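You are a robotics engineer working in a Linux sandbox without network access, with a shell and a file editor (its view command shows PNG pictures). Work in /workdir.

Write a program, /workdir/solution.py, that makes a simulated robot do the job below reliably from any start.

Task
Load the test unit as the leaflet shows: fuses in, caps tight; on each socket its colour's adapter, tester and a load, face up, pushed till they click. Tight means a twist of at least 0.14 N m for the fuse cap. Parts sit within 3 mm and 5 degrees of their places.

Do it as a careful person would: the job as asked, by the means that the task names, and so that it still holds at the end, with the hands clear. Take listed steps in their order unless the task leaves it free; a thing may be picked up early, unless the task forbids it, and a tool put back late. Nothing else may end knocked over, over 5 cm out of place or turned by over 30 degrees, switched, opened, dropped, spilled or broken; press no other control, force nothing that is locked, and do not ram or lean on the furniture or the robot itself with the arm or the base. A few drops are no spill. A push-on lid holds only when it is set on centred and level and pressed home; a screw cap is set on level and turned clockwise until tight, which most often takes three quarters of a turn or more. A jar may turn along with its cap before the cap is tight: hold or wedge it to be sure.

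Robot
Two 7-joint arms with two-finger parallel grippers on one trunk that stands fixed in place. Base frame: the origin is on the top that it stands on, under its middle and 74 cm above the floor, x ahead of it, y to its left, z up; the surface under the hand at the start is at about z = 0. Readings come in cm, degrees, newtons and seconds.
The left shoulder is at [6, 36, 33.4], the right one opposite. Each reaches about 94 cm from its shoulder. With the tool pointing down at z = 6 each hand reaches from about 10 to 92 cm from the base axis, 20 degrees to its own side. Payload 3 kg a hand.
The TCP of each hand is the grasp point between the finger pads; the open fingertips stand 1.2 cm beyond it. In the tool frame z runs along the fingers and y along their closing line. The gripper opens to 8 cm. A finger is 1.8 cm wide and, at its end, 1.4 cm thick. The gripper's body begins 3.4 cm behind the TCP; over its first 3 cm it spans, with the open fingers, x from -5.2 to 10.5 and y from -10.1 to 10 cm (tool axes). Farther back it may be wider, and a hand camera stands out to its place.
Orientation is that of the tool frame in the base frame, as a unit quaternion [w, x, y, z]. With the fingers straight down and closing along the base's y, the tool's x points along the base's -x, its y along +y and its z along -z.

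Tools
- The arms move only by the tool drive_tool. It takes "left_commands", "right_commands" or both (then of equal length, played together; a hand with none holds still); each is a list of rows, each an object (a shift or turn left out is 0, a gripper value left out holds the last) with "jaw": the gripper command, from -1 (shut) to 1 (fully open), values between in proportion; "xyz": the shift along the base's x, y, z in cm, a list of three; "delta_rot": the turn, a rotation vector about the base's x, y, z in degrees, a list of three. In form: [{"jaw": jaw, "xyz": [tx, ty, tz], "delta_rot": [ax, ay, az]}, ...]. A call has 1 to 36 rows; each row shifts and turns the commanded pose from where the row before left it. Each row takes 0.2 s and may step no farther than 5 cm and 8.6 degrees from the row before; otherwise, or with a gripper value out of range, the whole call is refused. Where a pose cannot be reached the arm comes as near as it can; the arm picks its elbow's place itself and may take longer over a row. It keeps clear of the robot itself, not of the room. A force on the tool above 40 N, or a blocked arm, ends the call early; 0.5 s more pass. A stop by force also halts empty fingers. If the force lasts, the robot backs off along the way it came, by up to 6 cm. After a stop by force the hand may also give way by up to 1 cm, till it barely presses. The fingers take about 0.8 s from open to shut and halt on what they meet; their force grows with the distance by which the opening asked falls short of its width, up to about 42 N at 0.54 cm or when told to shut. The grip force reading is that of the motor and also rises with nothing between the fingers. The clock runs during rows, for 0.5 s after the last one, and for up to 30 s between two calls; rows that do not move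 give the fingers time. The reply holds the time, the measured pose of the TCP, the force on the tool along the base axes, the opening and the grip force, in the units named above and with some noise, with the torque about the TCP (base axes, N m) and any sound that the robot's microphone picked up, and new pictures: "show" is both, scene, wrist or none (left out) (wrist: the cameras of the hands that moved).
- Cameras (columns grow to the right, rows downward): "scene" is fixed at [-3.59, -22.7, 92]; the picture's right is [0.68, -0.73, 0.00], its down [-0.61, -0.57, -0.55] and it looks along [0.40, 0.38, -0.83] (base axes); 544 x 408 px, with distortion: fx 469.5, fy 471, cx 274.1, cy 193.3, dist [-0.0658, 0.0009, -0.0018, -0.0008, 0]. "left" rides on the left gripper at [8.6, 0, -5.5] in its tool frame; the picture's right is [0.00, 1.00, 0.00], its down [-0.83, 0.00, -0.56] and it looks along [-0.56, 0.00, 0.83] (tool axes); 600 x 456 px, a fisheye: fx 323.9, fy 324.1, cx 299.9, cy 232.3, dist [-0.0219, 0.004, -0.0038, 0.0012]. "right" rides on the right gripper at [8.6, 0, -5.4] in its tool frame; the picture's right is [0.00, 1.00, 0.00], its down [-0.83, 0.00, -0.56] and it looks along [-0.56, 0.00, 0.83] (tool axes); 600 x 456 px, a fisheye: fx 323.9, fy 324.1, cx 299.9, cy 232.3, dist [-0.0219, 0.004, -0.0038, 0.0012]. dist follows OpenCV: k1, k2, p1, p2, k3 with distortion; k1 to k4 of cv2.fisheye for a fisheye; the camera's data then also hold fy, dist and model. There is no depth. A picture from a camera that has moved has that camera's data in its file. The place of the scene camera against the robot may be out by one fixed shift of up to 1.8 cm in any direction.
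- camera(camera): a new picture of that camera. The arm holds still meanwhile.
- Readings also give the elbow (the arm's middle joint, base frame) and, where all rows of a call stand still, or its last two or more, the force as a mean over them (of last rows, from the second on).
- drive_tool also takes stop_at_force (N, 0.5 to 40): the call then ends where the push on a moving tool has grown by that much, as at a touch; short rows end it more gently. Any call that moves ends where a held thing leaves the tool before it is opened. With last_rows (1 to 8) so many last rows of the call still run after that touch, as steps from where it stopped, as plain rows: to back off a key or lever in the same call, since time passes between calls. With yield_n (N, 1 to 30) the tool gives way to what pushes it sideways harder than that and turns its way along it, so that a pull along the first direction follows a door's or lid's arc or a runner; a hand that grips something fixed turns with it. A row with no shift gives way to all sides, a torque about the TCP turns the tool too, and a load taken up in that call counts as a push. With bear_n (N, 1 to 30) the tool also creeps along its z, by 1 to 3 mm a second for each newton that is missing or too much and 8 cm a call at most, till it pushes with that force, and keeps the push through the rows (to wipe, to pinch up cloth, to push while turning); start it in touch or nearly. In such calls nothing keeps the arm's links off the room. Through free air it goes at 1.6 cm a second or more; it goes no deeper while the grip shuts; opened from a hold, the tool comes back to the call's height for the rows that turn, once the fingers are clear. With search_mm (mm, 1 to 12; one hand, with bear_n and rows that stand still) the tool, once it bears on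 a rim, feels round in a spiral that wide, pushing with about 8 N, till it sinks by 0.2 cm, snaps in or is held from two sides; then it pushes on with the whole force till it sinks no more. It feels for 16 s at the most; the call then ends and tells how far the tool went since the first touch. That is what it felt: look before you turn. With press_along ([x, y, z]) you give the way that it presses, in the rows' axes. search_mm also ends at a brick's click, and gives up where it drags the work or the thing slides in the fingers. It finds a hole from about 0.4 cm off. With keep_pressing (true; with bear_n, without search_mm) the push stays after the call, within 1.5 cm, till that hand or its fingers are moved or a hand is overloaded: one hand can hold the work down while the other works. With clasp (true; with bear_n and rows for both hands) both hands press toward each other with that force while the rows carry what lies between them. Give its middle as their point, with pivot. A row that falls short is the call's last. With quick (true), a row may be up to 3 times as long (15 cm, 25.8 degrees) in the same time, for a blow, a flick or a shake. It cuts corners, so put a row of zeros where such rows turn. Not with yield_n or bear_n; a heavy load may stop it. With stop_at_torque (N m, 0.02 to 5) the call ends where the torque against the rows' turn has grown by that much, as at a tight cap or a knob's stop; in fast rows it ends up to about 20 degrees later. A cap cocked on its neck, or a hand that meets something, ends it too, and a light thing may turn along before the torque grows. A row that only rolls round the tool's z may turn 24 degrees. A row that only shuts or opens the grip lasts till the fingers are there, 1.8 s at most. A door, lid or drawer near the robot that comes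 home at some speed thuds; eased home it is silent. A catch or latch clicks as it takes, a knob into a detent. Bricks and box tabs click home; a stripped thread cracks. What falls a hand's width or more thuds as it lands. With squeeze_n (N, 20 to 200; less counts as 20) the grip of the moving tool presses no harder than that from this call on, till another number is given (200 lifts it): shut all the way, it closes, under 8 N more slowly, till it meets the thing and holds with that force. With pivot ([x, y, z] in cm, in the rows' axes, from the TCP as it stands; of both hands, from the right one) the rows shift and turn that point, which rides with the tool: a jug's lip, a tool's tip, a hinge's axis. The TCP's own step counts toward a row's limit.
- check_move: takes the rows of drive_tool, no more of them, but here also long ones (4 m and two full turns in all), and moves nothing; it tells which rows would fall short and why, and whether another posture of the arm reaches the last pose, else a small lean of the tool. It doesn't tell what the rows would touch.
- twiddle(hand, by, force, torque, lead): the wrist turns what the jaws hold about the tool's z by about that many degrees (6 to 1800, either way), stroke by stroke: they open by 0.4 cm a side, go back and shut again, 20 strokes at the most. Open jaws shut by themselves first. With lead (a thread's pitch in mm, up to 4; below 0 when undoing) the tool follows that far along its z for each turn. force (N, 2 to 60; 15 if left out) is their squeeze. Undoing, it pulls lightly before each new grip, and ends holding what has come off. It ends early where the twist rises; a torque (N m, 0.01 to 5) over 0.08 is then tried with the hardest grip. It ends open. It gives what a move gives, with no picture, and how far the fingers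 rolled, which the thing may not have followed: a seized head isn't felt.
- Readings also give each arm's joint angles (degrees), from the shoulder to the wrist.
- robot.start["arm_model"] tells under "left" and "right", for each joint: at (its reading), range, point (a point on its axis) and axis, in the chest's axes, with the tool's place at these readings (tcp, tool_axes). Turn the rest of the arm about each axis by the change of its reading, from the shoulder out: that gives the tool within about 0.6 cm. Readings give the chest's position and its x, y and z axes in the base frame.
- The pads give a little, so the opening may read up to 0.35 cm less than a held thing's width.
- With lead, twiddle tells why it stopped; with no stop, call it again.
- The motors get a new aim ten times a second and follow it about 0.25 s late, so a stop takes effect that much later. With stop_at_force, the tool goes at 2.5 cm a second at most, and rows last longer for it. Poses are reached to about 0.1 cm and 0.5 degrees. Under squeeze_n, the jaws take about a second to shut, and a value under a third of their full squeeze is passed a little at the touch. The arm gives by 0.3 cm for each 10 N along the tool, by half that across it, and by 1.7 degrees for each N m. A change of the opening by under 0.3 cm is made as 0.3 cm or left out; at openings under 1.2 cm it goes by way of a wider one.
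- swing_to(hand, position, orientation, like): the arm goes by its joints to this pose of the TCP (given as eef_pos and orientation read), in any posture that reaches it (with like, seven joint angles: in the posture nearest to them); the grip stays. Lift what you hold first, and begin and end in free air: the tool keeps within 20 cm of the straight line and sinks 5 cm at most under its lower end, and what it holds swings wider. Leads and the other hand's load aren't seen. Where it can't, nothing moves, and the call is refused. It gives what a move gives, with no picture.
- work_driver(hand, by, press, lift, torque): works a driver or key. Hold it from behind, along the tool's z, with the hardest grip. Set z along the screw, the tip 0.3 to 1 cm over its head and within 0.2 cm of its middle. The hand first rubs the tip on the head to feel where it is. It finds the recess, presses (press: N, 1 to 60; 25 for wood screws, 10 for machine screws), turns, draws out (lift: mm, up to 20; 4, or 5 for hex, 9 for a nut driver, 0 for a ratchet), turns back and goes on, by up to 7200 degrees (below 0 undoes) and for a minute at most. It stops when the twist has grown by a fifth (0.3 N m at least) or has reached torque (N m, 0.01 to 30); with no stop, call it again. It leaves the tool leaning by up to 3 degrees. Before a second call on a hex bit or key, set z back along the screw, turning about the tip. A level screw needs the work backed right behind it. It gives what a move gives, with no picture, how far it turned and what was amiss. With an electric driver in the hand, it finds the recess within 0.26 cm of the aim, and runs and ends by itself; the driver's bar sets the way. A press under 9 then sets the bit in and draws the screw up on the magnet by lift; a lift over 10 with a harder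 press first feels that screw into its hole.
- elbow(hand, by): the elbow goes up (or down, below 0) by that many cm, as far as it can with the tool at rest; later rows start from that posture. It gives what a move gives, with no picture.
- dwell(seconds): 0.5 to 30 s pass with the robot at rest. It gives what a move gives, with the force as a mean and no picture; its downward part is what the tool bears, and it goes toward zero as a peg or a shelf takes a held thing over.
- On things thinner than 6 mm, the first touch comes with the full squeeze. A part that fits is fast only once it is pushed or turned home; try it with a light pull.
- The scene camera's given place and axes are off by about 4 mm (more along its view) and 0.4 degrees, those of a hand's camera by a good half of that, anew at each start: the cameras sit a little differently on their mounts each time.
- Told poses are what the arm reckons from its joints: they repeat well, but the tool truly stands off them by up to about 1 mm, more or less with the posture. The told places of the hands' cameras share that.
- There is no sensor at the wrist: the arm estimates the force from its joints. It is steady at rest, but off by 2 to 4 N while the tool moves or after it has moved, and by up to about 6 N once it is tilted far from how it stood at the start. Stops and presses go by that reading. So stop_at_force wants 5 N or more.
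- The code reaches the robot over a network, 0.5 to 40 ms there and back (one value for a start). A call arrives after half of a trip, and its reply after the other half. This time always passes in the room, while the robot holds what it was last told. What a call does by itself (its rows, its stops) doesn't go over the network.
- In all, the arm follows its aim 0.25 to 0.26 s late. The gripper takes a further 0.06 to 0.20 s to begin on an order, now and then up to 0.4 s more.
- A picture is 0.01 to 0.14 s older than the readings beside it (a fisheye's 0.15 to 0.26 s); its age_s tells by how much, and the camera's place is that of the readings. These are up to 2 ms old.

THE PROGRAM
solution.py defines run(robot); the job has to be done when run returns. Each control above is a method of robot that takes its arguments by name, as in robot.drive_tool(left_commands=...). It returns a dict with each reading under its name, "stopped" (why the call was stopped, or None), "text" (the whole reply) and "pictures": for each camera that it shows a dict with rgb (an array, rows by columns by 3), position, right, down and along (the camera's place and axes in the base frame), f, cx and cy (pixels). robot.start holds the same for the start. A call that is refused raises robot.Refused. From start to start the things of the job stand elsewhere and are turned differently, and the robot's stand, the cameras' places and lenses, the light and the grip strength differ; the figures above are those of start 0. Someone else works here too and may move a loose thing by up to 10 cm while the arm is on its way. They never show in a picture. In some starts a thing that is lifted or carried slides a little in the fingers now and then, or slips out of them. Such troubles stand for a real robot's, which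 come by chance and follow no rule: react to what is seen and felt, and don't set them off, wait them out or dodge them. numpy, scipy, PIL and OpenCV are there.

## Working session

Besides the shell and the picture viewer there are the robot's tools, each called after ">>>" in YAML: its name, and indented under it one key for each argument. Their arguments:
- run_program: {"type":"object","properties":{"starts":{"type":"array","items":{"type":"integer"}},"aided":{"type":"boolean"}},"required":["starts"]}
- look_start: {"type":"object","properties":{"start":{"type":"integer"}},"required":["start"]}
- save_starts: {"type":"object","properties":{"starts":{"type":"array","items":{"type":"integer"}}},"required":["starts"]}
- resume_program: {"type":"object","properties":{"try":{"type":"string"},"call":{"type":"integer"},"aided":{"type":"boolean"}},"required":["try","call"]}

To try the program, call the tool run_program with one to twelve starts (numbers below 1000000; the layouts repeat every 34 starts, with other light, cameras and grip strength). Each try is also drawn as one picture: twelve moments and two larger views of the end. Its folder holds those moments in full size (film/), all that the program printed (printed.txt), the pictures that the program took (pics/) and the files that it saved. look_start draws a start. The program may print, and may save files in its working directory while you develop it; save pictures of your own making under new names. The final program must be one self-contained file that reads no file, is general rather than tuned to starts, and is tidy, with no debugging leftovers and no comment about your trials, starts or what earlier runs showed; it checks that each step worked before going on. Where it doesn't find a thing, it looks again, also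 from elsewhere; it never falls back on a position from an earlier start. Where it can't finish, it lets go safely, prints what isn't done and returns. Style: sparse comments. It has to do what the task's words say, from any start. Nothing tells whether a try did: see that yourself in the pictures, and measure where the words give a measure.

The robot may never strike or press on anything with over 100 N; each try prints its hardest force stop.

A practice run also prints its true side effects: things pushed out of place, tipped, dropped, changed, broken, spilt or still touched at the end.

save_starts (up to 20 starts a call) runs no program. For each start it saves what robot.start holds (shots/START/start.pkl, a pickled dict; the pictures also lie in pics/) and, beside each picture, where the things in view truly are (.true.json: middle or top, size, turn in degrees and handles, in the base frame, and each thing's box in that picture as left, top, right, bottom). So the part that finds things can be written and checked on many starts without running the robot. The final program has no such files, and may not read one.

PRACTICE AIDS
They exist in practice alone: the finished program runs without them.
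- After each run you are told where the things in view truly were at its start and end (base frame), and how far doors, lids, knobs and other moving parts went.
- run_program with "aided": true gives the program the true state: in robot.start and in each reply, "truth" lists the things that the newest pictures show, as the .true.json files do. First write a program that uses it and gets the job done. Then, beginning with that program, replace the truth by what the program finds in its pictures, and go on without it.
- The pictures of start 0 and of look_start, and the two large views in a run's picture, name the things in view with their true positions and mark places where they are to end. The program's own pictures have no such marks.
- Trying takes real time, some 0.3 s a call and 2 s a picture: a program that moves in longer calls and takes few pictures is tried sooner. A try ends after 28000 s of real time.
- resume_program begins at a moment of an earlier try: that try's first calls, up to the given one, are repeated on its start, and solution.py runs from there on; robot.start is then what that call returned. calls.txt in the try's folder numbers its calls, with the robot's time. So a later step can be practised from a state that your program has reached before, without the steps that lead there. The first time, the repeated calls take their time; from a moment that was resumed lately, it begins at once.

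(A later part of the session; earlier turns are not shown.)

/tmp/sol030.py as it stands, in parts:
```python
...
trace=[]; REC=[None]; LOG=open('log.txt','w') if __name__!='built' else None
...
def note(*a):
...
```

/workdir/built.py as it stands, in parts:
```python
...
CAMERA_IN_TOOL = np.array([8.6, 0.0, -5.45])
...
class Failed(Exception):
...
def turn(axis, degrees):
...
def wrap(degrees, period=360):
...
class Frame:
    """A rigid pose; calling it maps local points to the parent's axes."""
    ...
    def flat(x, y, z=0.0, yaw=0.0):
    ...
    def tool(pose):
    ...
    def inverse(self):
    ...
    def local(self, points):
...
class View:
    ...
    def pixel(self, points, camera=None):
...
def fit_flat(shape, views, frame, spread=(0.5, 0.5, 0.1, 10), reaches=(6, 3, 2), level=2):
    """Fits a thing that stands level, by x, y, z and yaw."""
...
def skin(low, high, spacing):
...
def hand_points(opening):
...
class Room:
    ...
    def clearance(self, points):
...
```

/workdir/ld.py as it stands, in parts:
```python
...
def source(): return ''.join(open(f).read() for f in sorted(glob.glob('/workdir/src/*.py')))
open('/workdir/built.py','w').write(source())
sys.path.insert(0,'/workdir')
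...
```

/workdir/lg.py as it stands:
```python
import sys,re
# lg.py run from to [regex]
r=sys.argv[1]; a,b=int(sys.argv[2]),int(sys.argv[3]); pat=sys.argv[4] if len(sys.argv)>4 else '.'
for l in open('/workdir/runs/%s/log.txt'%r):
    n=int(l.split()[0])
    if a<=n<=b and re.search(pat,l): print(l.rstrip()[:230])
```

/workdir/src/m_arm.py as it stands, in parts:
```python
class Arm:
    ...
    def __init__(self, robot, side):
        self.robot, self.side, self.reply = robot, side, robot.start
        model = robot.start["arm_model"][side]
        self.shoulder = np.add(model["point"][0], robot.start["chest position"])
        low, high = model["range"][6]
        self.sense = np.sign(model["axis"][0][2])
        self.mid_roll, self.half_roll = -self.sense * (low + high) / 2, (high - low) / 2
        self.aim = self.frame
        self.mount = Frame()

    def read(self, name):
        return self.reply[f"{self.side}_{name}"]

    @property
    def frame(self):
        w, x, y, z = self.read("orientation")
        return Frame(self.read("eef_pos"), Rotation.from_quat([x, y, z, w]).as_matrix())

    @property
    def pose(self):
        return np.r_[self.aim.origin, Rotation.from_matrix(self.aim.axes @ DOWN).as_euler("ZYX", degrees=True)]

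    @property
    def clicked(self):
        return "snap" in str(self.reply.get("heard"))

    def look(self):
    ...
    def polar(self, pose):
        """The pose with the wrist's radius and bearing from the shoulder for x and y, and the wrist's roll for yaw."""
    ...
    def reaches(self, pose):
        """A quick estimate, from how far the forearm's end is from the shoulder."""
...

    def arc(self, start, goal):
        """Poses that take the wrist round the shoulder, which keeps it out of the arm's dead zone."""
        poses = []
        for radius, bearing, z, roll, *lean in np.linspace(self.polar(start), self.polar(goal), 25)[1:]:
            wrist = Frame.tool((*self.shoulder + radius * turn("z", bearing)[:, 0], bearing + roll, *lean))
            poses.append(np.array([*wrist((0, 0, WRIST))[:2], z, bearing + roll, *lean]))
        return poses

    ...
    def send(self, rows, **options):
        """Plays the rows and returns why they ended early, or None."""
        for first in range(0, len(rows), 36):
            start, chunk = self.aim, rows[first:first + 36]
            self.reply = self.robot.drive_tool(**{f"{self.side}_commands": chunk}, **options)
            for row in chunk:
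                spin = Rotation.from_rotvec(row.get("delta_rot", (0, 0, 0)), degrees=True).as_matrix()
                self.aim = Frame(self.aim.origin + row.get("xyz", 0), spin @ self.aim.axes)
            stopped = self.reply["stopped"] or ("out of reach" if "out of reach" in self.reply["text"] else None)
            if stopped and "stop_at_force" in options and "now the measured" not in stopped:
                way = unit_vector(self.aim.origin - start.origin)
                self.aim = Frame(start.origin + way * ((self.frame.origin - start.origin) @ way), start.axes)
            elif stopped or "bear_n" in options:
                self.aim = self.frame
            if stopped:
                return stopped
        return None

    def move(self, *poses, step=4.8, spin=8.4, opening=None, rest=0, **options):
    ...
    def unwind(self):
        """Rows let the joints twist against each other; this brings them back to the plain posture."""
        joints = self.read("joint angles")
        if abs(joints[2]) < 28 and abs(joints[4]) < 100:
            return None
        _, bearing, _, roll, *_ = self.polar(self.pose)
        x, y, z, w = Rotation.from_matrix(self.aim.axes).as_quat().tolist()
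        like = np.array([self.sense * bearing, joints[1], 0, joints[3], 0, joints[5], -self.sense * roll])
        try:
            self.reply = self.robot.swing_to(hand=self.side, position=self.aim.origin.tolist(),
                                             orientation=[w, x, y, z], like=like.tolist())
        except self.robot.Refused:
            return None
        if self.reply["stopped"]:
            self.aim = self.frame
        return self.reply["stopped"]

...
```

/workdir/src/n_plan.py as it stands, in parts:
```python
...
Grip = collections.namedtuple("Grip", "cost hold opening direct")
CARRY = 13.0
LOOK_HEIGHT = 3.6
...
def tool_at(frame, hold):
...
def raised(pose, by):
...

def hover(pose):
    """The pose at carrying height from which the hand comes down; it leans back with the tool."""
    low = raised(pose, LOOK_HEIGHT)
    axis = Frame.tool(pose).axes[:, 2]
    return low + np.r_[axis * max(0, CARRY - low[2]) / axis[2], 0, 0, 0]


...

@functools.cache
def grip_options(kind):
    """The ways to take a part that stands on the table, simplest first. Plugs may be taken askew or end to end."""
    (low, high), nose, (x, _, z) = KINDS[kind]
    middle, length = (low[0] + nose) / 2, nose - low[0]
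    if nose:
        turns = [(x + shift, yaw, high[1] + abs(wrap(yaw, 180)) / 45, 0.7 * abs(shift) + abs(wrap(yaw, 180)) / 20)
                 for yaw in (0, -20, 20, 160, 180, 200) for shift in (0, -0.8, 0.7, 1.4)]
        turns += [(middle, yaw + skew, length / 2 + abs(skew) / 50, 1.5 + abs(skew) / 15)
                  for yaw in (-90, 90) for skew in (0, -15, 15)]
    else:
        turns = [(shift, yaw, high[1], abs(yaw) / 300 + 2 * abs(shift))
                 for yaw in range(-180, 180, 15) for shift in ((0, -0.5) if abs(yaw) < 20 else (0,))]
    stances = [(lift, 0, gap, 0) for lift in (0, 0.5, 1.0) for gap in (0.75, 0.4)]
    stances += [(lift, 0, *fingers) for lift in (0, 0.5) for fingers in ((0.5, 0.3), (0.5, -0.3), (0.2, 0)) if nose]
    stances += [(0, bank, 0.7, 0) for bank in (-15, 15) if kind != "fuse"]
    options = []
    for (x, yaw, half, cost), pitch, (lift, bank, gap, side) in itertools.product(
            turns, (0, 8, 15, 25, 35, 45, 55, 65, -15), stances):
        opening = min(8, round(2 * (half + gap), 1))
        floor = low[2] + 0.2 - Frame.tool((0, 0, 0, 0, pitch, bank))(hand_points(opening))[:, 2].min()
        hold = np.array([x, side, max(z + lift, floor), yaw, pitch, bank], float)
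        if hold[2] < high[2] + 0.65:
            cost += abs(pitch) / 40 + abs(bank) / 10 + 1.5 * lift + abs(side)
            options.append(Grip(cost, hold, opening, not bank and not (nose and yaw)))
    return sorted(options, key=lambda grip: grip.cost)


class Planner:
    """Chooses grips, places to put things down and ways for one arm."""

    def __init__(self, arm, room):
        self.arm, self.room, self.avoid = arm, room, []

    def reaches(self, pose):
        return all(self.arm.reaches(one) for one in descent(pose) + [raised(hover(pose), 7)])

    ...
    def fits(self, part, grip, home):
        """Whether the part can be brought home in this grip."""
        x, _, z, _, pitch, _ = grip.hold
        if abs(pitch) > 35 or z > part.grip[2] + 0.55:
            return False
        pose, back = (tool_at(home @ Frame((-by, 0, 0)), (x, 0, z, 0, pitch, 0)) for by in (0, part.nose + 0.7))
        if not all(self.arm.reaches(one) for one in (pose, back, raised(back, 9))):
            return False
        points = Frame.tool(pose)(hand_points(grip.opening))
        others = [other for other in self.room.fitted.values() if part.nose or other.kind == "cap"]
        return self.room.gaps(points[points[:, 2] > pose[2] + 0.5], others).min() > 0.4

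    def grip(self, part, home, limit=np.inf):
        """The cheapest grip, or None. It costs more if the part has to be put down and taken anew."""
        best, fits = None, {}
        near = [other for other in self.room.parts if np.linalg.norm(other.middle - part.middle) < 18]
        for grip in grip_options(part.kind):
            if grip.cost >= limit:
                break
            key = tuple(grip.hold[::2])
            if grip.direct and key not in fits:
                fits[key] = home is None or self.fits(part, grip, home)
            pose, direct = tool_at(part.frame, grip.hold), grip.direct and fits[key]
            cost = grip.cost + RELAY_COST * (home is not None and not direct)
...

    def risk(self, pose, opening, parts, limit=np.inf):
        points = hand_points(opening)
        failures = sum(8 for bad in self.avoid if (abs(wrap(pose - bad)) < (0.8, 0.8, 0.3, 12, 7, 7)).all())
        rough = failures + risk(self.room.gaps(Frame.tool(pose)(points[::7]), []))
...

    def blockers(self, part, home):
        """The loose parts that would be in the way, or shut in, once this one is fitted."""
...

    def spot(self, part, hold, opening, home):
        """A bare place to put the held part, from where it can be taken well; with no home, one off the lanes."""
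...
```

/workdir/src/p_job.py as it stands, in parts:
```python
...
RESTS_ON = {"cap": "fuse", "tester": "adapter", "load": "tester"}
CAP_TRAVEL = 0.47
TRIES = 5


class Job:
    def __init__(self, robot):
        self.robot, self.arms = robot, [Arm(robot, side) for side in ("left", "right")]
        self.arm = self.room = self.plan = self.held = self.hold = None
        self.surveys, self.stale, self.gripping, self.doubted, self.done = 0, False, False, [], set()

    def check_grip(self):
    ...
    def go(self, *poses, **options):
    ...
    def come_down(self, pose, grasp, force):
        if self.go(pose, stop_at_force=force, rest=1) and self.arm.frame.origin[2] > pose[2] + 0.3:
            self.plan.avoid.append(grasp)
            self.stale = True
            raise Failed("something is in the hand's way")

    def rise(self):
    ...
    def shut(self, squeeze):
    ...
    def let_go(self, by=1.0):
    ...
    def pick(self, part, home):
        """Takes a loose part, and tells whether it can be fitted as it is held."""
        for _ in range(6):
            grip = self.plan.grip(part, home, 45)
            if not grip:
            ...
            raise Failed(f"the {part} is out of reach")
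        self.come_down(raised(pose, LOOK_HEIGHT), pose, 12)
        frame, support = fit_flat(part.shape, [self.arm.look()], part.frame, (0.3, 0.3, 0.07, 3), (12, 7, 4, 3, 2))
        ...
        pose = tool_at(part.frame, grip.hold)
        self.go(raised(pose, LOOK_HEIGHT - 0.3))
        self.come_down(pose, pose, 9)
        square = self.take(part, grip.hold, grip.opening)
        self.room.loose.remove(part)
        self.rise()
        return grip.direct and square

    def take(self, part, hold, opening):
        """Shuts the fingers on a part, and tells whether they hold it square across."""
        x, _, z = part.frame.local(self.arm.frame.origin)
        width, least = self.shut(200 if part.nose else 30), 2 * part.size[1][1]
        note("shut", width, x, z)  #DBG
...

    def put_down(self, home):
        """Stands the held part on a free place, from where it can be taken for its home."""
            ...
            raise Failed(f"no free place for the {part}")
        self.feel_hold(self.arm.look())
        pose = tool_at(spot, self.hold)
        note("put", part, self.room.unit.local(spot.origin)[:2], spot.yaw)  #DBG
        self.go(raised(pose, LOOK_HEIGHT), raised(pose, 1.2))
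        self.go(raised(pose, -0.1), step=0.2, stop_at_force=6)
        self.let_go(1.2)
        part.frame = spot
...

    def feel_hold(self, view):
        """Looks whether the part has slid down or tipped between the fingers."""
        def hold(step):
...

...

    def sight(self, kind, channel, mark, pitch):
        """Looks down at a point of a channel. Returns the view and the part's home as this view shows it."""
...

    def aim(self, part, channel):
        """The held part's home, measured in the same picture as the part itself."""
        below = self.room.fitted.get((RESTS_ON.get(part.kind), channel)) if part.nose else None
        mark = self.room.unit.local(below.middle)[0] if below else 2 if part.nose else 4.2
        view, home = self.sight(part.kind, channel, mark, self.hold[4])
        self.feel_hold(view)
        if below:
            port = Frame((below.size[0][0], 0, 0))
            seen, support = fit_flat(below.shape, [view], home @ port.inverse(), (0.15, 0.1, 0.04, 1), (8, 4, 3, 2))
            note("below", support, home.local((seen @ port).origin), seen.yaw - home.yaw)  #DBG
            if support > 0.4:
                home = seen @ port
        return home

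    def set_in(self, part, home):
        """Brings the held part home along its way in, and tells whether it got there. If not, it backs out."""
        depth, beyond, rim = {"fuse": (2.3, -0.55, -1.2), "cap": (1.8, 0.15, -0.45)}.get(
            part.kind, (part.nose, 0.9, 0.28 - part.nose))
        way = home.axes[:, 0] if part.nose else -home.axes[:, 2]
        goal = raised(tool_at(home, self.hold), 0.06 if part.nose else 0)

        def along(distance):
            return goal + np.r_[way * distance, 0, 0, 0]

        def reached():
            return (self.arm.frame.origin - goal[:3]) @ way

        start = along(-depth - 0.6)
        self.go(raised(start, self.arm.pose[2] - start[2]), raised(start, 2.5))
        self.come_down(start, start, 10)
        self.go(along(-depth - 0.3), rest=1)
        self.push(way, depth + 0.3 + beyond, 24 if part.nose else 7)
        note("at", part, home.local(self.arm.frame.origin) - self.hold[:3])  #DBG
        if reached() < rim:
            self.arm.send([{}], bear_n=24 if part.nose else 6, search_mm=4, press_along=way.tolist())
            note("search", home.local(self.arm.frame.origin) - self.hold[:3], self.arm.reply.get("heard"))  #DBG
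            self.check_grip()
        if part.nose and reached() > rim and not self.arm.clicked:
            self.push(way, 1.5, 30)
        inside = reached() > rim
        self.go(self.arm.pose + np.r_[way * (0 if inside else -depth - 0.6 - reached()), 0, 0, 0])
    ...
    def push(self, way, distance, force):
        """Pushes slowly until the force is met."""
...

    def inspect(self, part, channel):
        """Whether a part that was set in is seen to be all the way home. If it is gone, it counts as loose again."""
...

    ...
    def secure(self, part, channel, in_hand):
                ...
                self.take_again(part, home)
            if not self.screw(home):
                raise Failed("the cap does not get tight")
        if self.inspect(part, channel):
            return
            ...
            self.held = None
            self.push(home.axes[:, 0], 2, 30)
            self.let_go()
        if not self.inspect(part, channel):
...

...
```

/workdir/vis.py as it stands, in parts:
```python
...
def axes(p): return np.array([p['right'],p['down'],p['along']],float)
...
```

```bash
cd /workdir && cp -r src src_v2 && python3 - <<'E'
import re
def sub(f,a,b,n=1):
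    s=open(f).read(); assert s.count(a)>=1,(f,a); assert n!=1 or s.count(a)==1,(f,a,s.count(a)); open(f,'w').write(s.replace(a,b))
def cut(f,a,b,new):
    s=open(f).read(); i=s.index(a); j=s.index(b,i); open(f,'w').write(s[:i]+new+s[j:])
A='src/m_arm.py'; P='src/n_plan.py'; J='src/p_job.py'
# arm
sub(A,'''        self.aim = self.frame
        self.mount = Frame()
''','''        self.aim, self.mount, self.clicks = self.frame, Frame(), 0
''')
sub(A,'''    @property
    def clicked(self):
        return "snap" in str(self.reply.get("heard"))

''','')
sub(A,'''            for row in chunk:
                spin''','''            self.clicks += "snap" in str(self.reply.get("heard"))
            for row in chunk:
                spin''')
sub(A,'''    def arc(self, start, goal):''','''    def foot_gap(self, pose):
        """How much farther the camera and the fingers are from the arm's own foot than they have to be."""
        points = Frame.tool(pose)([CAMERA_IN_TOOL, (0, 4.3, 0), (0, -4.3, 0)])
        least = np.r_[11.3, 11.9 - 1.6 * (3.2 - points[1:, 2]).clip(0)]
        foot = self.shoulder[:2] + (0.4, -0.7 * np.sign(self.shoulder[1]))
        return (np.linalg.norm(points[:, :2] - foot, axis=1) - least).min()

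    def arc(self, start, goal):''')
cut(A,'''        if abs(joints[2]) < 28''','''        try:''','''        if abs(joints[2]) < 28:
            return None
        _, bearing, _, roll, pitch, _ = self.polar(self.pose)
        x, y, z, w = Rotation.from_matrix(self.aim.axes).as_quat().tolist()
        wrist = (0, joints[5], -self.sense * roll) if abs(pitch) < 30 else joints[4:]
        like = np.array([self.sense * bearing, joints[1], 0, joints[3], *wrist])
''')
# plan
cut(P,'def hover(pose):','@functools.cache','''def above(pose, by):
    """A pose on the way down to this one. A hand that leans far comes in along its fingers."""
    axis = Frame.tool(pose).axes[:, 2] if pose[4] > 40 else np.array([0, 0, -1])
    return pose + np.r_[axis * by / axis[2], 0, 0, 0]


def hover(pose):
    """The pose at carrying height from which the hand comes down; it leans back with the tool."""
    low, axis = above(pose, LOOK_HEIGHT), Frame.tool(pose).axes[:, 2]
    return low + np.r_[axis * max(0, CARRY - low[2]) / axis[2], 0, 0, 0]


def descent(pose):
    return [hover(pose), above(pose, LOOK_HEIGHT), pose]


''')
cut(P,'''    else:
        turns = [(shift''','class Planner','''    else:
        turns = [(shift, yaw, high[1], abs(yaw) / 300 + 2 * abs(shift))
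                 for yaw in range(-180, 180, 15) for shift in (0, -0.5, 0.5)]
    stances = [(lift, 0, gap, 0) for lift in (0, 0.5, 1.0) for gap in (0.75, 0.4)]
    if nose:
        stances += [(lift, 0, *fingers) for lift in (0, 0.5) for fingers in ((0.5, 0.3), (0.5, -0.3), (0.2, 0))]
    stances += [(-1.2, 0, 0.6, 0)] if kind == "fuse" else [(0, bank, 0.7, 0) for bank in (-15, 15)]
    options = []
    for (x, yaw, half, cost), pitch, (lift, bank, gap, side) in itertools.product(
            turns, (0, 8, 15, 25, 35, 45, 55, 60, 65, -15), stances):
        opening = min(8, round(2 * (half + gap), 1))
        height = max(z + lift, low[2] + 0.2 + hand_depth(opening, pitch, bank))
        place = (x, side) if nose else x * turn("z", yaw)[:2, 0]
        if height < high[2] + 0.65:
            cost += abs(pitch) / (40 if pitch > 0 else 15) + abs(bank) / 10 + 1.5 * abs(lift) + abs(side)
            direct = not bank and lift >= 0 and not (nose and yaw)
            options.append(Grip(cost, np.array([*place, height, yaw, pitch, bank], float), opening, direct))
    return sorted(options, key=lambda grip: grip.cost)


''')
sub(P,'''@functools.cache
def grip_options''','''@functools.cache
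def hand_depth(opening, pitch, bank):
    return -Frame.tool((0, 0, 0, 0, pitch, bank))(hand_points(opening))[:, 2].min()


@functools.cache
def grip_options''')
sub(P,'''        x, _, z, _, pitch, _ = grip.hold
        if abs''','''        x, _, z, _, pitch, _ = grip.hold * (bool(part.nose), 1, 1, 1, 1, 1)
        if abs''')
sub(P,'''            key = tuple(grip.hold[::2])''','''            key = grip.hold[0] * part.nose, grip.hold[2], grip.hold[4]''')
cut(P,'''        failures = sum(8''','''    def blockers''','''        cost = sum(8 for bad in self.avoid if (abs(wrap(pose - bad)) < (0.8, 0.8, 0.3, 12, 4, 7)).all())
        cost += 3 * max(0, 1 - self.arm.foot_gap(pose)) ** 2
        rough = cost + risk(self.room.gaps(Frame.tool(pose)(points[::7]), [])) if cost < limit else cost
        if rough >= limit:
            return rough
        gaps = self.room.gaps(Frame.tool(pose)(points), parts)
        gaps[0] = min(gaps[0], self.room.clearance(Frame.tool(hover(pose))(points[::3])).min() - 0.1)
        return cost + risk(gaps)

''')
sub(P,'''        return all(self.arm.reaches(one) for one in descent(pose) + [raised(hover(pose), 7)])''','''        way = descent(pose) + [raised(hover(pose), 7)]
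        return all(self.arm.reaches(one) and self.arm.foot_gap(one) > -0.3 for one in way)''')
# job
sub(J,'''TRIES = 5
''','''TRIES = 5
# Where a plug feels for its port, sideways and up from where the port was seen.
PROBES = [(0, 0)] + [(radius * math.sin(math.radians(angle)), radius * math.cos(math.radians(angle)))
                     for radius, first in ((0.14, 0), (0.25, 30), (0.29, 0)) for angle in range(first, 360, 60)]
''')
sub(J,'''self.held = self.hold = None''','''self.held = self.hold = self.as_taken = None''')
sub(J,'''        if self.go(pose, stop_at_force=force, rest=1) and self.arm.frame.origin[2] > pose[2] + 0.3:
            self.plan.avoid.append(grasp)
            self.stale = True
            raise Failed("something is in the hand's way")
''','''        stopped = self.arm.move(pose, stop_at_force=force, rest=1)
        self.check_grip()
        if stopped and np.linalg.norm(self.arm.frame.origin - pose[:3]) > 0.3:
            self.plan.avoid.append(grasp)
            self.stale |= stopped != "out of reach"
            raise Failed("something is in the hand's way")
''')
sub(J,'''        for _ in range(6):
            grip = self.plan.grip(part, home, 45)''','''        for _ in range(10):
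            grip = self.plan.grip(part, home, 45)''')
sub(J,'self.come_down(raised(pose, LOOK_HEIGHT), pose, 12)','self.come_down(above(pose, LOOK_HEIGHT), pose, 12)',2)
sub(J,'self.go(raised(pose, LOOK_HEIGHT - 0.3))','self.go(above(pose, LOOK_HEIGHT - 0.3))')
sub(J,'''        self.room.loose.remove(part)
        self.rise()
''','''        self.room.loose.remove(part)
        self.as_taken = self.arm.look() if part.nose and grip.direct and home else None
        self.rise()
''')
sub(J,'''        x, _, z = part.frame.local(self.arm.frame.origin)
        width''','''        frame = part.frame if part.nose else Frame.flat(*part.frame.origin, self.arm.pose[3])
        x, _, z = frame.local(self.arm.frame.origin) - (0.09 * (part.kind == "fuse"), 0, 0)  # glass seems nearer
        width''')
cut(J,'''        self.feel_hold(self.arm.look())
        pose = tool_at(spot''','''        self.let_go(1.2)''','''        pose = tool_at(spot, self.hold)
        note("put", part, self.room.unit.local(spot.origin)[:2], spot.yaw)  #DBG
        self.go(above(pose, LOOK_HEIGHT), raised(pose, 1.2))
        self.go(raised(pose, -0.1), step=0.2, stop_at_force=6)
''')
cut(J,'    def feel_hold(self, view):','    def sight(self','''    def has_slid(self, view):
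        """Whether the held plug lies elsewhere in the hand's picture than when it was taken."""
        if not self.as_taken:
            return False
        body = view.tool(Frame.tool(self.hold).local(skin(*self.held.size, 0.8)))
        mask = cv2.fillConvexPoly(np.zeros_like(view.free), cv2.convexHull(np.int32(view.pixel(body))), 1)
        mask = cv2.erode(mask & (view.free == 2), np.ones((7, 7)))[30:-30, 30:-30]
        now, before = (np.dstack([cv2.Sobel(np.log(one.rgb + 25).sum(2), -1, *order) for order in ((1, 0), (0, 1))])
                       for one in (view, self.as_taken))
        now, before = (slope / np.sqrt((slope ** 2).sum(2, keepdims=True) + 1) for slope in (now, before))
        match = cv2.matchTemplate(now, before[30:-30, 30:-30] * mask[..., None], cv2.TM_CCORR)
        shift = np.subtract(np.unravel_index(match.argmax(), match.shape), 30)
        note("hand", shift, match.max() / ((before[30:-30, 30:-30] ** 2).sum(2) * mask).sum())  #DBG
        return np.hypot(*shift) > 3.2

''')
cut(J,'    def aim(self, part, channel):','    def inspect(self','''    def aim(self, part, channel):
        """A view of the held part's home, and that home as it is seen from close by."""
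        below = self.room.fitted.get((RESTS_ON.get(part.kind), channel)) if part.nose else None
        mark = self.room.unit.local(below.middle)[0] if below else 2 if part.nose else 4.2
        view, home = self.sight(part.kind, channel, mark, self.hold[4])
        if below:
            port = Frame((below.size[0][0], 0, 0))
            seen, support = fit_flat(below.shape, [view], home @ port.inverse(), (0.15, 0.1, 0.04, 1), (8, 4, 3, 2))
            note("below", support, home.local((seen @ port).origin), seen.yaw - home.yaw)  #DBG
            if support > 0.4:
                home = seen @ port
        return view, home

    def approach(self, pose):
        self.go(raised(pose, self.arm.pose[2] - pose[2]), raised(pose, 2.5))
        self.come_down(pose, pose, 10)

    def lower_in(self, part, home):
        """Stands the held fuse in its holder or the cap on it, and tells whether it went in."""
        depth, end, rim = (2.3, 0.55, 1.2) if part.kind == "fuse" else (1.8, -0.15, 0.45)
        goal = tool_at(home, self.hold)
        self.approach(raised(goal, depth + 0.6))
        self.go(raised(goal, depth + 0.3), rest=1)
        self.feel(raised(goal, end), 7)
        note("at", part, home.local(self.arm.frame.origin) - self.hold[:3])  #DBG
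        if self.arm.frame.origin[2] > goal[2] + rim:
            self.bear(6, (0, 0, -1), search_mm=4)
            note("search", home.local(self.arm.frame.origin) - self.hold[:3], self.arm.reply.get("heard"))  #DBG
        return self.arm.frame.origin[2] < goal[2] + rim

    def plug_in(self, part, home):
        """Feels for the port and pushes the held plug home. Where it doesn't click, it is drawn out again."""
        mouth, clicks = home @ Frame((-part.nose, 0, -0.03 if part.kind == "load" else 0.06)), self.arm.clicks

        def at(*place):
            return tool_at(mouth @ Frame(place), self.hold)

        def place():
            return mouth.local(self.arm.frame.origin) - self.hold[:3]

        self.approach(at(-0.6, 0, 0))
        for probe in PROBES:
            self.go(at(-0.3, *probe), rest=1)
            self.feel(at(0.8, *probe), 9)
            note("probe", part, probe, place(), self.arm.reply.get("heard"))  #DBG
            if place()[0] > 0.28:
                break
        else:
            self.go(at(-0.6, 0, 0))
            return False
        for force in (25, 30):
            self.bear(force, home.axes[:, 0])
            note("at", part, place() - (part.nose, 0, 0), self.arm.reply.get("heard"))  #DBG
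            if self.arm.clicks > clicks:
                return True
        self.feel(at(-0.6, *place()[1:]), 12)
        note("pull", place())  #DBG
        return place()[0] > 0.28

    def feel(self, pose, force):
        """Goes slowly toward a pose until the force is met."""
        self.arm.move(pose, step=0.2, stop_at_force=force)
        self.check_grip()

    def bear(self, force, way, **options):
        self.arm.send([{}] * (1 if options else 8), bear_n=force, press_along=np.array(way).tolist(), **options)
        self.check_grip()

    def bring(self, part, channel):
        """Sets a part in. One that is not held as it has to be is put down and taken anew."""
        home = self.plan.home(part.kind, channel)
        for other in self.plan.blockers(part, home):
            self.pick(other, None)
            self.put_down(None)
        for _ in range(4):
            if self.pick(part, home):
                view, part.frame = self.aim(part, channel)
                if not self.has_slid(view) and (self.plug_in if part.nose else self.lower_in)(part, part.frame):
                    self.room.fitted[part.kind, channel] = part
                    return self.let_go()
                self.rise()
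            self.put_down(home)
        raise Failed(f"the {part} does not go in")

    def screw(self, home):
        """Turns the cap clockwise, stroke by stroke, until it holds against several strokes running."""
        middle, twists = tool_at(home, (0, 0, 2.25, 0, 0, 0)), collections.deque([0] * 4, 4)
        self.go(middle)
        for _ in range(36):
            half = np.array([0, 0, 0, 38 if twists[-1] < 0.13 else 13, 0, 0])
            self.go(middle + half, spin=20)
            self.shut(30)
            self.go(middle - half, spin=13)
            twist = self.arm.read("moment")[2]
            self.let_go()
            twists.append(twist - self.arm.read("moment")[2])
            trace.append("%.2f" % twists[-1])  #DBG
            if np.mean(twists) > 0.18 and twists[-1] > 0.14:
                note("screw", " ".join(trace)); trace.clear()  #DBG
                return self.go(middle, spin=20)
        note("screw", " ".join(trace)); trace.clear()  #DBG
        raise Failed("the cap does not get tight")

''')
sub(J,'''            if not self.screw(home):
                raise Failed("the cap does not get tight")
''','''            self.screw(home)
''')
sub(J,'''            self.push(home.axes[:, 0], 2, 30)
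''','''            self.bear(28, home.axes[:, 0])
''')
E
python3 mk.py full.py; cat t15.py
```

```text
1462 lines
from ld import *
import os
class Rb: pass
def setup(r):
    R=rec(r); rb=Rb(); rb.start=R[0][2]
    AP,u,m=pickle.load(open('det/%s.pkl'%r,'rb'))
    arms=sorted((Arm(rb,s) for s in('left','right')),key=lambda a:np.linalg.norm(a.shoulder-u.origin))
    room=Room(u,arms); room.loose=[Part(*a) for a in AP]
    for p in room.loose: p.frame=Frame.flat(*p.frame.origin[:2],(.2 if p.kind=='adapter' else 0)-p.size[0][2],p.frame.yaw if p.nose else u.yaw)
    f='det/%s.map.pkl'%r
    if os.path.exists(f): room.field,room.bare=pickle.load(open(f,'rb')); room.field=np.float32(room.field)
    else:
        V,_,_=survey(r)
        for v in V: v.camera=v.told@m
        room.map_clutter(V); pickle.dump((np.float16(room.field),room.bare),open(f,'wb'))
    return arms[0],room
def desc(pl,p,g):
    gp=pl.room.gaps(Frame.tool(tool_at(p.frame,g.hold))(hand_points(g.opening)),[q for q in pl.room.parts if q is not p])
    return '%s(%.0f,%.0f) c%.1f gap%.2f#%d %s o%.1f'%(p.kind[0],*pl.room.unit.local(p.middle)[:2],g.cost,gp.min(),gp.argmin(),(g.hold-np.r_[p.grip,0,0,0]).round(1).tolist(),g.opening)
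def move(pl,p,g,home,out):
    room=pl.room; room.loose.remove(p); hold=g.hold.copy(); hold[1]=0; hold[3]=90*round(hold[3]/90)*(p.nose>0); hold[5]=0
    f=pl.spot(p,hold,g.opening,home)
    if f is None: out.append('NOSPOT'); return False
    p.frame=f; room.loose.append(p); out.append('>'); return True
if __name__=='__main__':
  for r in [R_(int(a)) for a in sys.argv[1:]] or RUNS:
    arm,room=setup(r); pl=Planner(arm,room); out=[]; t0=time.time()
    for kind in KINDS:
        todo=[0,1,2,3]
        while todo:
            best=None; lim=5
            for c in (todo if KINDS[kind].nose else todo[:1]):
                home=pl.home(kind,c)
                for p in room.loose:
                    if p.kind==kind and p.colour in(None,COLOURS[c]):
                        b=pl.blockers(p,home); g=pl.grip(p,home,lim-3*len(b))
                        if g or not best: best=(c,p,home,b)
                        if g: lim=g.cost+3*len(b)-.5
            if not best: out.append('NOGRIP '+kind); break
            c,p,home,b=best; todo.remove(c)
            for q in b:
                g=pl.grip(q,None); out.append('park '+(desc(pl,q,g) if g.cost>4 else '')); move(pl,q,g,None,out)
            for k in range(3):
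                g=pl.grip(p,home)
                if g.cost>(4 if g.direct else 10): out.append(('' if g.direct else 'relay ')+desc(pl,p,g))
                if g.direct: room.loose.remove(p); break
                if not move(pl,p,g,home,out): break
            p.frame=home if kind!='cap' else home@Frame((0,0,-.5)); room.fitted[kind,c]=p
    print(r[9:],'%.0fs'%(time.time()-t0),' | '.join(out),flush=True)
```

```bash
cd /workdir && sed -i 's/if g.cost>(4 if g.direct else 10)/if g is None: out.append("NOGRIP %s"%p); room.loose.remove(p); break\n                if g.cost>(4 if g.direct else 10)/' t15.py && (python3 t15.py 8 9 17 20 > a.txt & python3 t15.py 24 27 30 33 > b.txt; wait; cat a.txt b.txt)
```

```text
24 19s relay f(-30,-10) c13.3 gap0.81#1 [0.4, 0.2, -0.5, 30.0, 65.0, 0.0] o2.2 | > | park  | > | > | park  | > | > | >
27 18s > | > | > | park  | > | a(-19,26) c4.3 gap0.32#0 [-0.8, 0.0, 0.5, 0.0, 8.0, 0.0] o5.9 | > | > | >
30 22s > | > | park  | > | > | > | > | >
33 18s > | park  | > | t(-10,-23) c4.5 gap0.33#2 [0.0, 0.0, 0.1, 0.0, 8.0, 0.0] o3.2 | > | > | >Traceback (most recent call last):
  File "/workdir/t15.py", line 1, in <module>
    from ld import *
  File "/workdir/ld.py", line 8, in <module>
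    np.set_printoptions(precision=2,suppress=True,linewidth=200)
    ^^
NameError: name 'np' is not defined
```

```bash
cd /workdir && sed -i "s#^open('/workdir/built.py','w').write(source())#import os\nif open('/workdir/built.py').read()!=source(): open('/workdir/built.py','w').write(source())#" ld.py && (python3 t15.py 8 9 4 > a.txt & python3 t15.py 17 20 26 > b.txt; wait; cat a.txt b.txt)
```

```text
8 19s > | relay c(-28,19) c21.4 gap0.10#3 [0.4, 0.4, 0.0, 45.0, 55.0, 0.0] o4.3 | > | > | park  | > | > | park  | > | > | >
9 23s relay f(-39,-4) c15.4 gap1.44#0 [0.3, 0.4, -1.2, 60.0, 55.0, 0.0] o2.2 | > | a(-19,21) c6.6 gap0.36#1 [0.0, 0.0, 0.5, 0.0, 0.0, 0.0] o4.8 | > | > | t(-16,-32) c4.4 gap0.28#0 [-0.8, 0.0, 0.2, 0.0, 15.0, 0.0] o3.9 | > | l(-7,-33) c5.0 gap0.42#0 [1.4, 0.0, 0.5, 0.0, 8.0, 0.0] o3.6 | >
4 25s > | > | park  | > | a(-18,27) c5.2 gap0.24#0 [-0.8, 0.0, 0.5, 0.0, 0.0, 0.0] o5.9 | park  | > | > | relay l(13,-29) c24.2 gap-0.38#0 [1.0, 0.0, 0.1, 90.0, 15.0, 0.0] o6.7 | > | > | >
17 20s > | park  | > | park  | > | park  | > | > | > | >
20 17s > | relay f(-28,10) c11.3 gap0.79#0 [0.4, -0.2, 1.0, -30.0, 55.0, 0.0] o2.5 | > | > | park  | > | > | > | l(1,-22) c5.0 gap0.32#0 [-0.8, 0.0, 0.5, 0.0, 0.0, 0.0] o4.3
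26 21s f(1,-8) c27.9 gap-0.93#0 [0.5, 0.0, 0.0, 0.0, 0.0, 0.0] o2.5 | > | > | > | >
```

>>> run_program:
  starts: [12,9]
  aided: true

```text
start 12: the program ran to its end; ended at 1962 s after 1575 calls; force stops 0; side effects: none; picture: runs/034_start12/film.png
truly, at the start (base frame, cm): cartridge fuse middle [17.8, -17.7, 1.9], turned 166.0 degrees; cartridge fuse middle [38.6, 14.6, 1.9], turned -30.0 degrees; cartridge fuse middle [20.4, -32.5, 1.9], turned 128.0 degrees; cartridge fuse middle [16.9, -14.4, 1.9], turned -3.0 degrees; power adapter middle [38.4, 0.0, 1.6], turned -85.0 degrees; usb tester middle [23.3, -52.2, 0.8], turned -103.0 degrees; load resistor middle [19.8, -42.7, 1.0], turned -83.0 degrees; fuse cap middle [8.3, -15.5, 1.4], turned 21.0 degrees; power adapter middle [29.7, 0.6, 1.6], turned -92.0 degrees; usb tester middle [15.8, -25.5, 0.8], turned -113.0 degrees; load resistor middle [39.2, -48.6, 1.0], turned -106.0 degrees; fuse cap middle [32.6, -16.9, 1.4], turned 74.0 degrees; power adapter middle [38.7, 6.4, 1.6], turned -92.0 degrees; usb tester middle [30.2, -45.3, 0.8], turned -110.0 degrees; load resistor middle [37.8, -32.3, 1.0], turned -98.0 degrees; fuse cap middle [41.6, -25.0, 1.4], turned -22.0 degrees
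truly, at the end (base frame, cm): cartridge fuse middle [49.7, -8.7, 6.1], turned -59.0 degrees; power adapter middle [43.3, -8.8, 3.2], turned -90.0 degrees; usb tester middle [37.7, -8.7, 3.1], turned -90.0 degrees; load resistor middle [32.8, -31.2, 3.1], turned -90.0 degrees; fuse cap middle [49.7, -31.2, 7.2], turned -38.0 degrees; power adapter middle [43.3, -16.3, 3.2], turned -90.0 degrees; usb tester middle [37.7, -16.2, 3.1], turned -90.0 degrees; load resistor middle [32.8, -23.8, 3.0], turned -90.0 degrees; fuse cap middle [49.7, -8.7, 7.2], turned 29.0 degrees; power adapter middle [43.3, -23.8, 3.2], turned -90.0 degrees; usb tester middle [37.7, -23.8, 3.1], turned -90.0 degrees; load resistor middle [32.8, -16.3, 3.1], turned -90.0 degrees; fuse cap middle [49.7, -23.7, 7.2], turned -35.0 degrees; power adapter middle [43.3, -31.2, 3.2], turned -90.0 degrees; usb tester middle [37.7, -31.2, 3.1], turned -90.0 degrees; load resistor middle [32.8, -8.7, 3.0], turned -90.0 degrees
red channel, cap: the cap does not get tight
red channel, cap: the cap does not get tight
red channel, cap: the cap does not get tight
green channel, cap: the cap does not get tight
green channel, cap: the cap does not get tight
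The test unit is loaded.
end t=1962.3 cpu=57 calls=1575

start 9: the program ran to its end; ended at 1824 s after 1445 calls; force stops 0; side effects: none; picture: runs/034_start9/film.png
truly, at the start (base frame, cm): cartridge fuse middle [24.9, -22.1, 1.9], turned -160.0 degrees; cartridge fuse middle [37.4, -25.9, 1.9], turned -25.0 degrees; cartridge fuse middle [43.9, -11.3, 1.9], turned -20.0 degrees; power adapter middle [38.0, -0.2, 1.6], turned -85.0 degrees; usb tester middle [29.6, -51.9, 0.8], turned -76.0 degrees; load resistor middle [26.1, -43.7, 1.0], turned -88.0 degrees; fuse cap middle [12.1, -5.4, 1.4], turned 13.0 degrees; power adapter middle [27.4, 0.7, 1.6], turned -90.0 degrees; usb tester middle [20.8, -35.0, 0.8], turned -61.0 degrees; load resistor middle [38.4, -52.3, 1.0], turned -65.0 degrees; fuse cap middle [33.2, -12.0, 1.4], turned 178.0 degrees; power adapter middle [38.4, 7.0, 1.6], turned -87.0 degrees; usb tester middle [36.3, -44.4, 0.8], turned -79.0 degrees; load resistor middle [43.2, -38.8, 1.0], turned -90.0 degrees; fuse cap middle [39.2, -33.2, 1.4], turned -71.0 degrees; power adapter middle [29.2, 6.9, 1.6], turned -91.0 degrees
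truly, at the end (base frame, cm): cartridge fuse middle [49.7, -16.3, 6.1], turned 109.0 degrees; cartridge fuse middle [49.7, -8.8, 6.1], turned -36.0 degrees; cartridge fuse middle [49.7, -23.8, 6.1], turned -14.0 degrees; power adapter middle [43.3, -8.8, 3.2], turned -90.0 degrees; usb tester middle [37.7, -8.8, 3.1], turned -90.0 degrees; load resistor middle [32.8, -16.3, 2.9], turned -90.0 degrees; fuse cap middle [49.7, -23.7, 7.2], turned -2.0 degrees; power adapter middle [43.3, -16.3, 3.2], turned -90.0 degrees; usb tester middle [37.7, -16.3, 3.0], turned -90.0 degrees; load resistor middle [32.8, -23.8, 3.0], turned -90.0 degrees; fuse cap middle [49.7, -16.3, 7.2], turned 178.0 degrees; power adapter middle [43.3, -23.8, 3.2], turned -90.0 degrees; usb tester middle [37.7, -23.8, 3.1], turned -90.0 degrees; load resistor middle [32.8, -31.3, 3.0], turned -90.0 degrees; fuse cap middle [16.1, 0.9, 1.4], turned -116.0 degrees; power adapter middle [43.3, -31.3, 3.2], turned -90.0 degrees
blue channel, fuse: no room to take the fuse
blue channel, fuse: no room to take the fuse
blue channel, fuse: no room to take the fuse
blue channel, fuse: no room to take the fuse
blue channel, fuse: no room to take the fuse
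yellow channel, cap: the cap does not get tight
green channel, cap: the cap does not get tight
green channel, cap: the cap does not get tight
green channel, cap: the cap does not get tight
green channel, cap: the cap does not get tight
Not done: fuse of the blue channel, cap of the blue channel
end t=1824.2 cpu=79 calls=1445
```

```bash
cd /workdir && grep screw runs/034_start12/log.txt | cut -c1-200; python3 lg.py 034_start9 20 200 | cut -c1-200 | head -70; grep -h -E "hand|probe|pull" runs/034*/log.txt | cut -c1-100 | awk '/hand/ || /pull/ || !/\[0 0\]/' | head -70
```

```text
270 372 screw 0.02 -0.02 0.04 0.00 0.01 0.13 -0.03 0.05 -0.03 0.00 0.06 -0.03 -0.04 -0.05 0.16 0.06 0.10 0.09 0.10 0.16 0.08 0.11 0.17 0.05 0.08 0.09 0.10 0.07 0.09 0.10 0.08 0.19 0.08 0.08 0.08 0.09
422 549 screw 0.07 0.16 0.06 0.07 0.11 0.07 0.08 0.11 0.13 0.15 0.15 0.03 0.13 0.10 0.17 0.17 0.07 0.13 0.08 0.15 0.14 0.03 0.17 0.13 0.02 0.10 0.13 0.17 0.10 0.12 0.10 0.12 0.07 0.19 0.10 0.06
574 730 screw 0.07 0.08 0.17 0.04 0.08 0.14 0.17 0.15 0.04 0.16 0.04 0.09 0.11 0.10 0.05 0.17 0.11 0.19 0.10 0.08 0.05 0.09 0.07 0.10 0.15 0.22 0.11 0.09 0.09 0.06 0.16 0.14 0.10 0.11 0.10 0.07
686 863 screw 0.16 0.14 0.08 0.15 0.12 0.15 0.09 0.19 0.16 0.11 0.01 0.08 0.10 0.13 0.09 0.12 0.13 0.03 0.11 0.03 0.16 0.02 0.23 0.16 0.15 0.24
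778 977 screw -0.01 -0.05 -0.04 0.05 -0.01 0.05 -0.03 0.05 0.02 0.08 0.03 -0.02 -0.02 0.10 0.31 0.17 0.14 0.21
942 1171 screw 0.04 0.01 0.00 -0.01 0.02 -0.04 -0.06 -0.05 -0.08 0.04 0.04 0.00 -0.02 -0.05 0.18 0.14 0.13 0.14 0.16 0.14 0.15 0.14 0.16 0.22 0.15 0.11 0.17 0.15 0.14 0.13 0.11 0.18 0.16 0.04 0.22 0.1
1094 1344 screw 0.17 0.12 0.13 0.12 0.19 0.12 0.15 0.06 0.15 0.09 0.22 0.15 0.12 0.15 0.18 0.16 0.11 0.16 0.11 0.13 0.13 0.06 0.16 0.16 0.17 0.12 0.18 0.20 0.13 0.03 0.17 0.13 0.16 0.12 0.11 0.15
1146 1401 screw 0.24 0.16 0.13 0.15 0.13 0.23 0.12 0.17 0.14 0.25 0.17
1240 1520 screw 0.02 0.04 -0.04 -0.04 -0.02 0.02 -0.03 -0.05 0.07 -0.02 0.12 0.03 0.01 0.07 0.25 0.19 0.16 0.15
20 26 cal [44.97 -20.12 0] -0.01 0.58
20 26 stock 19 {('fuse', None): 1}
38 66 stock 20 {}
38 66 pick fuse [-7.58 -5.87] 1.16 [0 0 3.4 15 0 0] 2.50 True
42 90 low 0.91 [-0.1 0.07 0.01] 0.07
45 94 shut 0.91 -0.11 3.39
48 96 sight 1.00 [0 0.01 0.02] -0.03
52 101 at fuse [0.04 0.07 2.26]
53 110 ODD stopped in row 1 (right hand): it sank and bears again, or is held from two sides; the commanded pose is now the measured one
53 110 search [-0.06 0 0.22] None
57 112 sight 1.00 [0.05 0.04 0.04] -0.08
57 112 seen 106.62 56.43
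57 112 pick fuse [-20.15 -2.07] 2.00 [0 0 3.4 90 25 0] 2.50 True
62 121 low 0.81 [-0.11 -0.07 0] -0.00
65 125 shut 0.93 -0.09 3.40
68 129 sight 1.00 [0.04 0.07 0] 0.04
72 134 at fuse [0.03 0.03 2.28]
73 138 ODD stopped in row 1 (right hand): it sank and bears again, or is held from two sides; the commanded pose is now the measured one
73 138 search [-0.08 -0.03 0.49] None
77 140 sight 1.00 [-0.06 0.04 0.03] 0.07
77 140 seen 107.54 61.70
77 140 pick fuse [-1.2 8.64] 2.90 [-0.5 -0 3.4 0 0 0] 2.50 True
81 146 low 0.92 [-0.02 0.13 0.02] 0.02
84 150 shut 0.93 -0.63 3.37
87 152 sight 0.99 [0.04 0.02 0.04] -0.02
91 158 at fuse [-0.03 0.06 0.53]
95 161 sight 1.00 [0.03 0.04 0.02] -0.05
95 161 seen 93.27 52.80
95 161 PRINT blue channel, fuse: no room to take the fuse
95 161 PRINT blue channel, fuse: no room to take the fuse
95 161 PRINT blue channel, fuse: no room to take the fuse
95 161 PRINT blue channel, fuse: no room to take the fuse
95 161 PRINT blue channel, fuse: no room to take the fuse
95 161 pick cap [-8.86 -0.55] 0.83 [0 0 2.4 0 0 0] 4.30 True
99 170 low 0.83 [0.03 0.09 -0.07] 0.36
102 174 shut 2.70 -0.02 2.45
105 177 sight 1.00 [0.05 0.07 0.06] -0.01
109 184 at cap [-0.06 0.07 -0.07]
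179 271 screw -0.01 0.13 -0.07 -0.03 0.04 0.00 -0.04 -0.11 -0.17 -0.02 0.04 -0.04 0.02 0.10 0.34 0.16 0.21
183 274 sight 0.91 [0.02 0.04 0.04] -0.07
183 274 seen 0.73 [-0 0.02 -0.13]
183 274 pick cap [-11.86 8.02] 0.82 [0 0 2.4 0 0 0] 4.30 True
187 279 low 0.84 [0.02 0.08 -0.06] 0.23
190 283 shut 2.74 0.00 2.36
193 286 sight 0.93 [0.02 0.05 0.03] -0.03
197 293 at cap [-0.02 0.07 -0.03]
105 166 ODD stopped in row 1 (right hand): it sank and bears again, or is held from two sides; the c
1255 1537 hand [0 0] 0.45
1261 1546 probe red adapter [0 0.14] [0.69 -0.03 0.04] None
1277 1565 hand [0 0] 0.41
1312 1612 hand [0 0] 0.40
1362 1679 hand [0 0] 0.43
1382 1704 hand [0 0] 0.38
1402 1729 hand [0 0] 0.52
1422 1755 hand [0 0] 0.48
1456 1801 hand [0 0] 0.66
1476 1828 hand [1 0] 0.45
1496 1854 hand [0 0] 0.52
1531 1904 hand [0 0] 0.59
1565 1949 hand [0 0] 0.58
53 110 ODD stopped in row 1 (right hand): it sank and bears again, or is held from two sides; the co
73 138 ODD stopped in row 1 (right hand): it sank and bears again, or is held from two sides; the co
1127 1396 hand [0 0] 0.49
1147 1422 hand [0 0] 0.62
1182 1470 hand [0 0] 0.51
1188 1478 probe yellow adapter [0 0.14] [-0.11 -0.03 0.13] None
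1190 1480 probe yellow adapter [0.12 0.07] [0.73 0.11 0.04] None
1221 1521 hand [0 0] 0.47
1242 1548 hand [0 0] 0.34
1248 1556 probe green tester [0 0.14] [0.27 0.01 0.08] None
1250 1559 probe green tester [0.12 0.07] [0.56 0.12 0.06] None
1266 1579 hand [0 0] 0.45
1302 1630 hand [0 0] 0.43
1336 1678 hand [0 0] 0.68
1357 1708 hand [1 0] 0.48
1363 1716 probe load [0 0.14] [0.51 0.03 0.08] None
1381 1739 hand [0 0] 0.64
1401 1767 hand [0 0] 0.55
1435 1811 hand [0 0] 0.68
```

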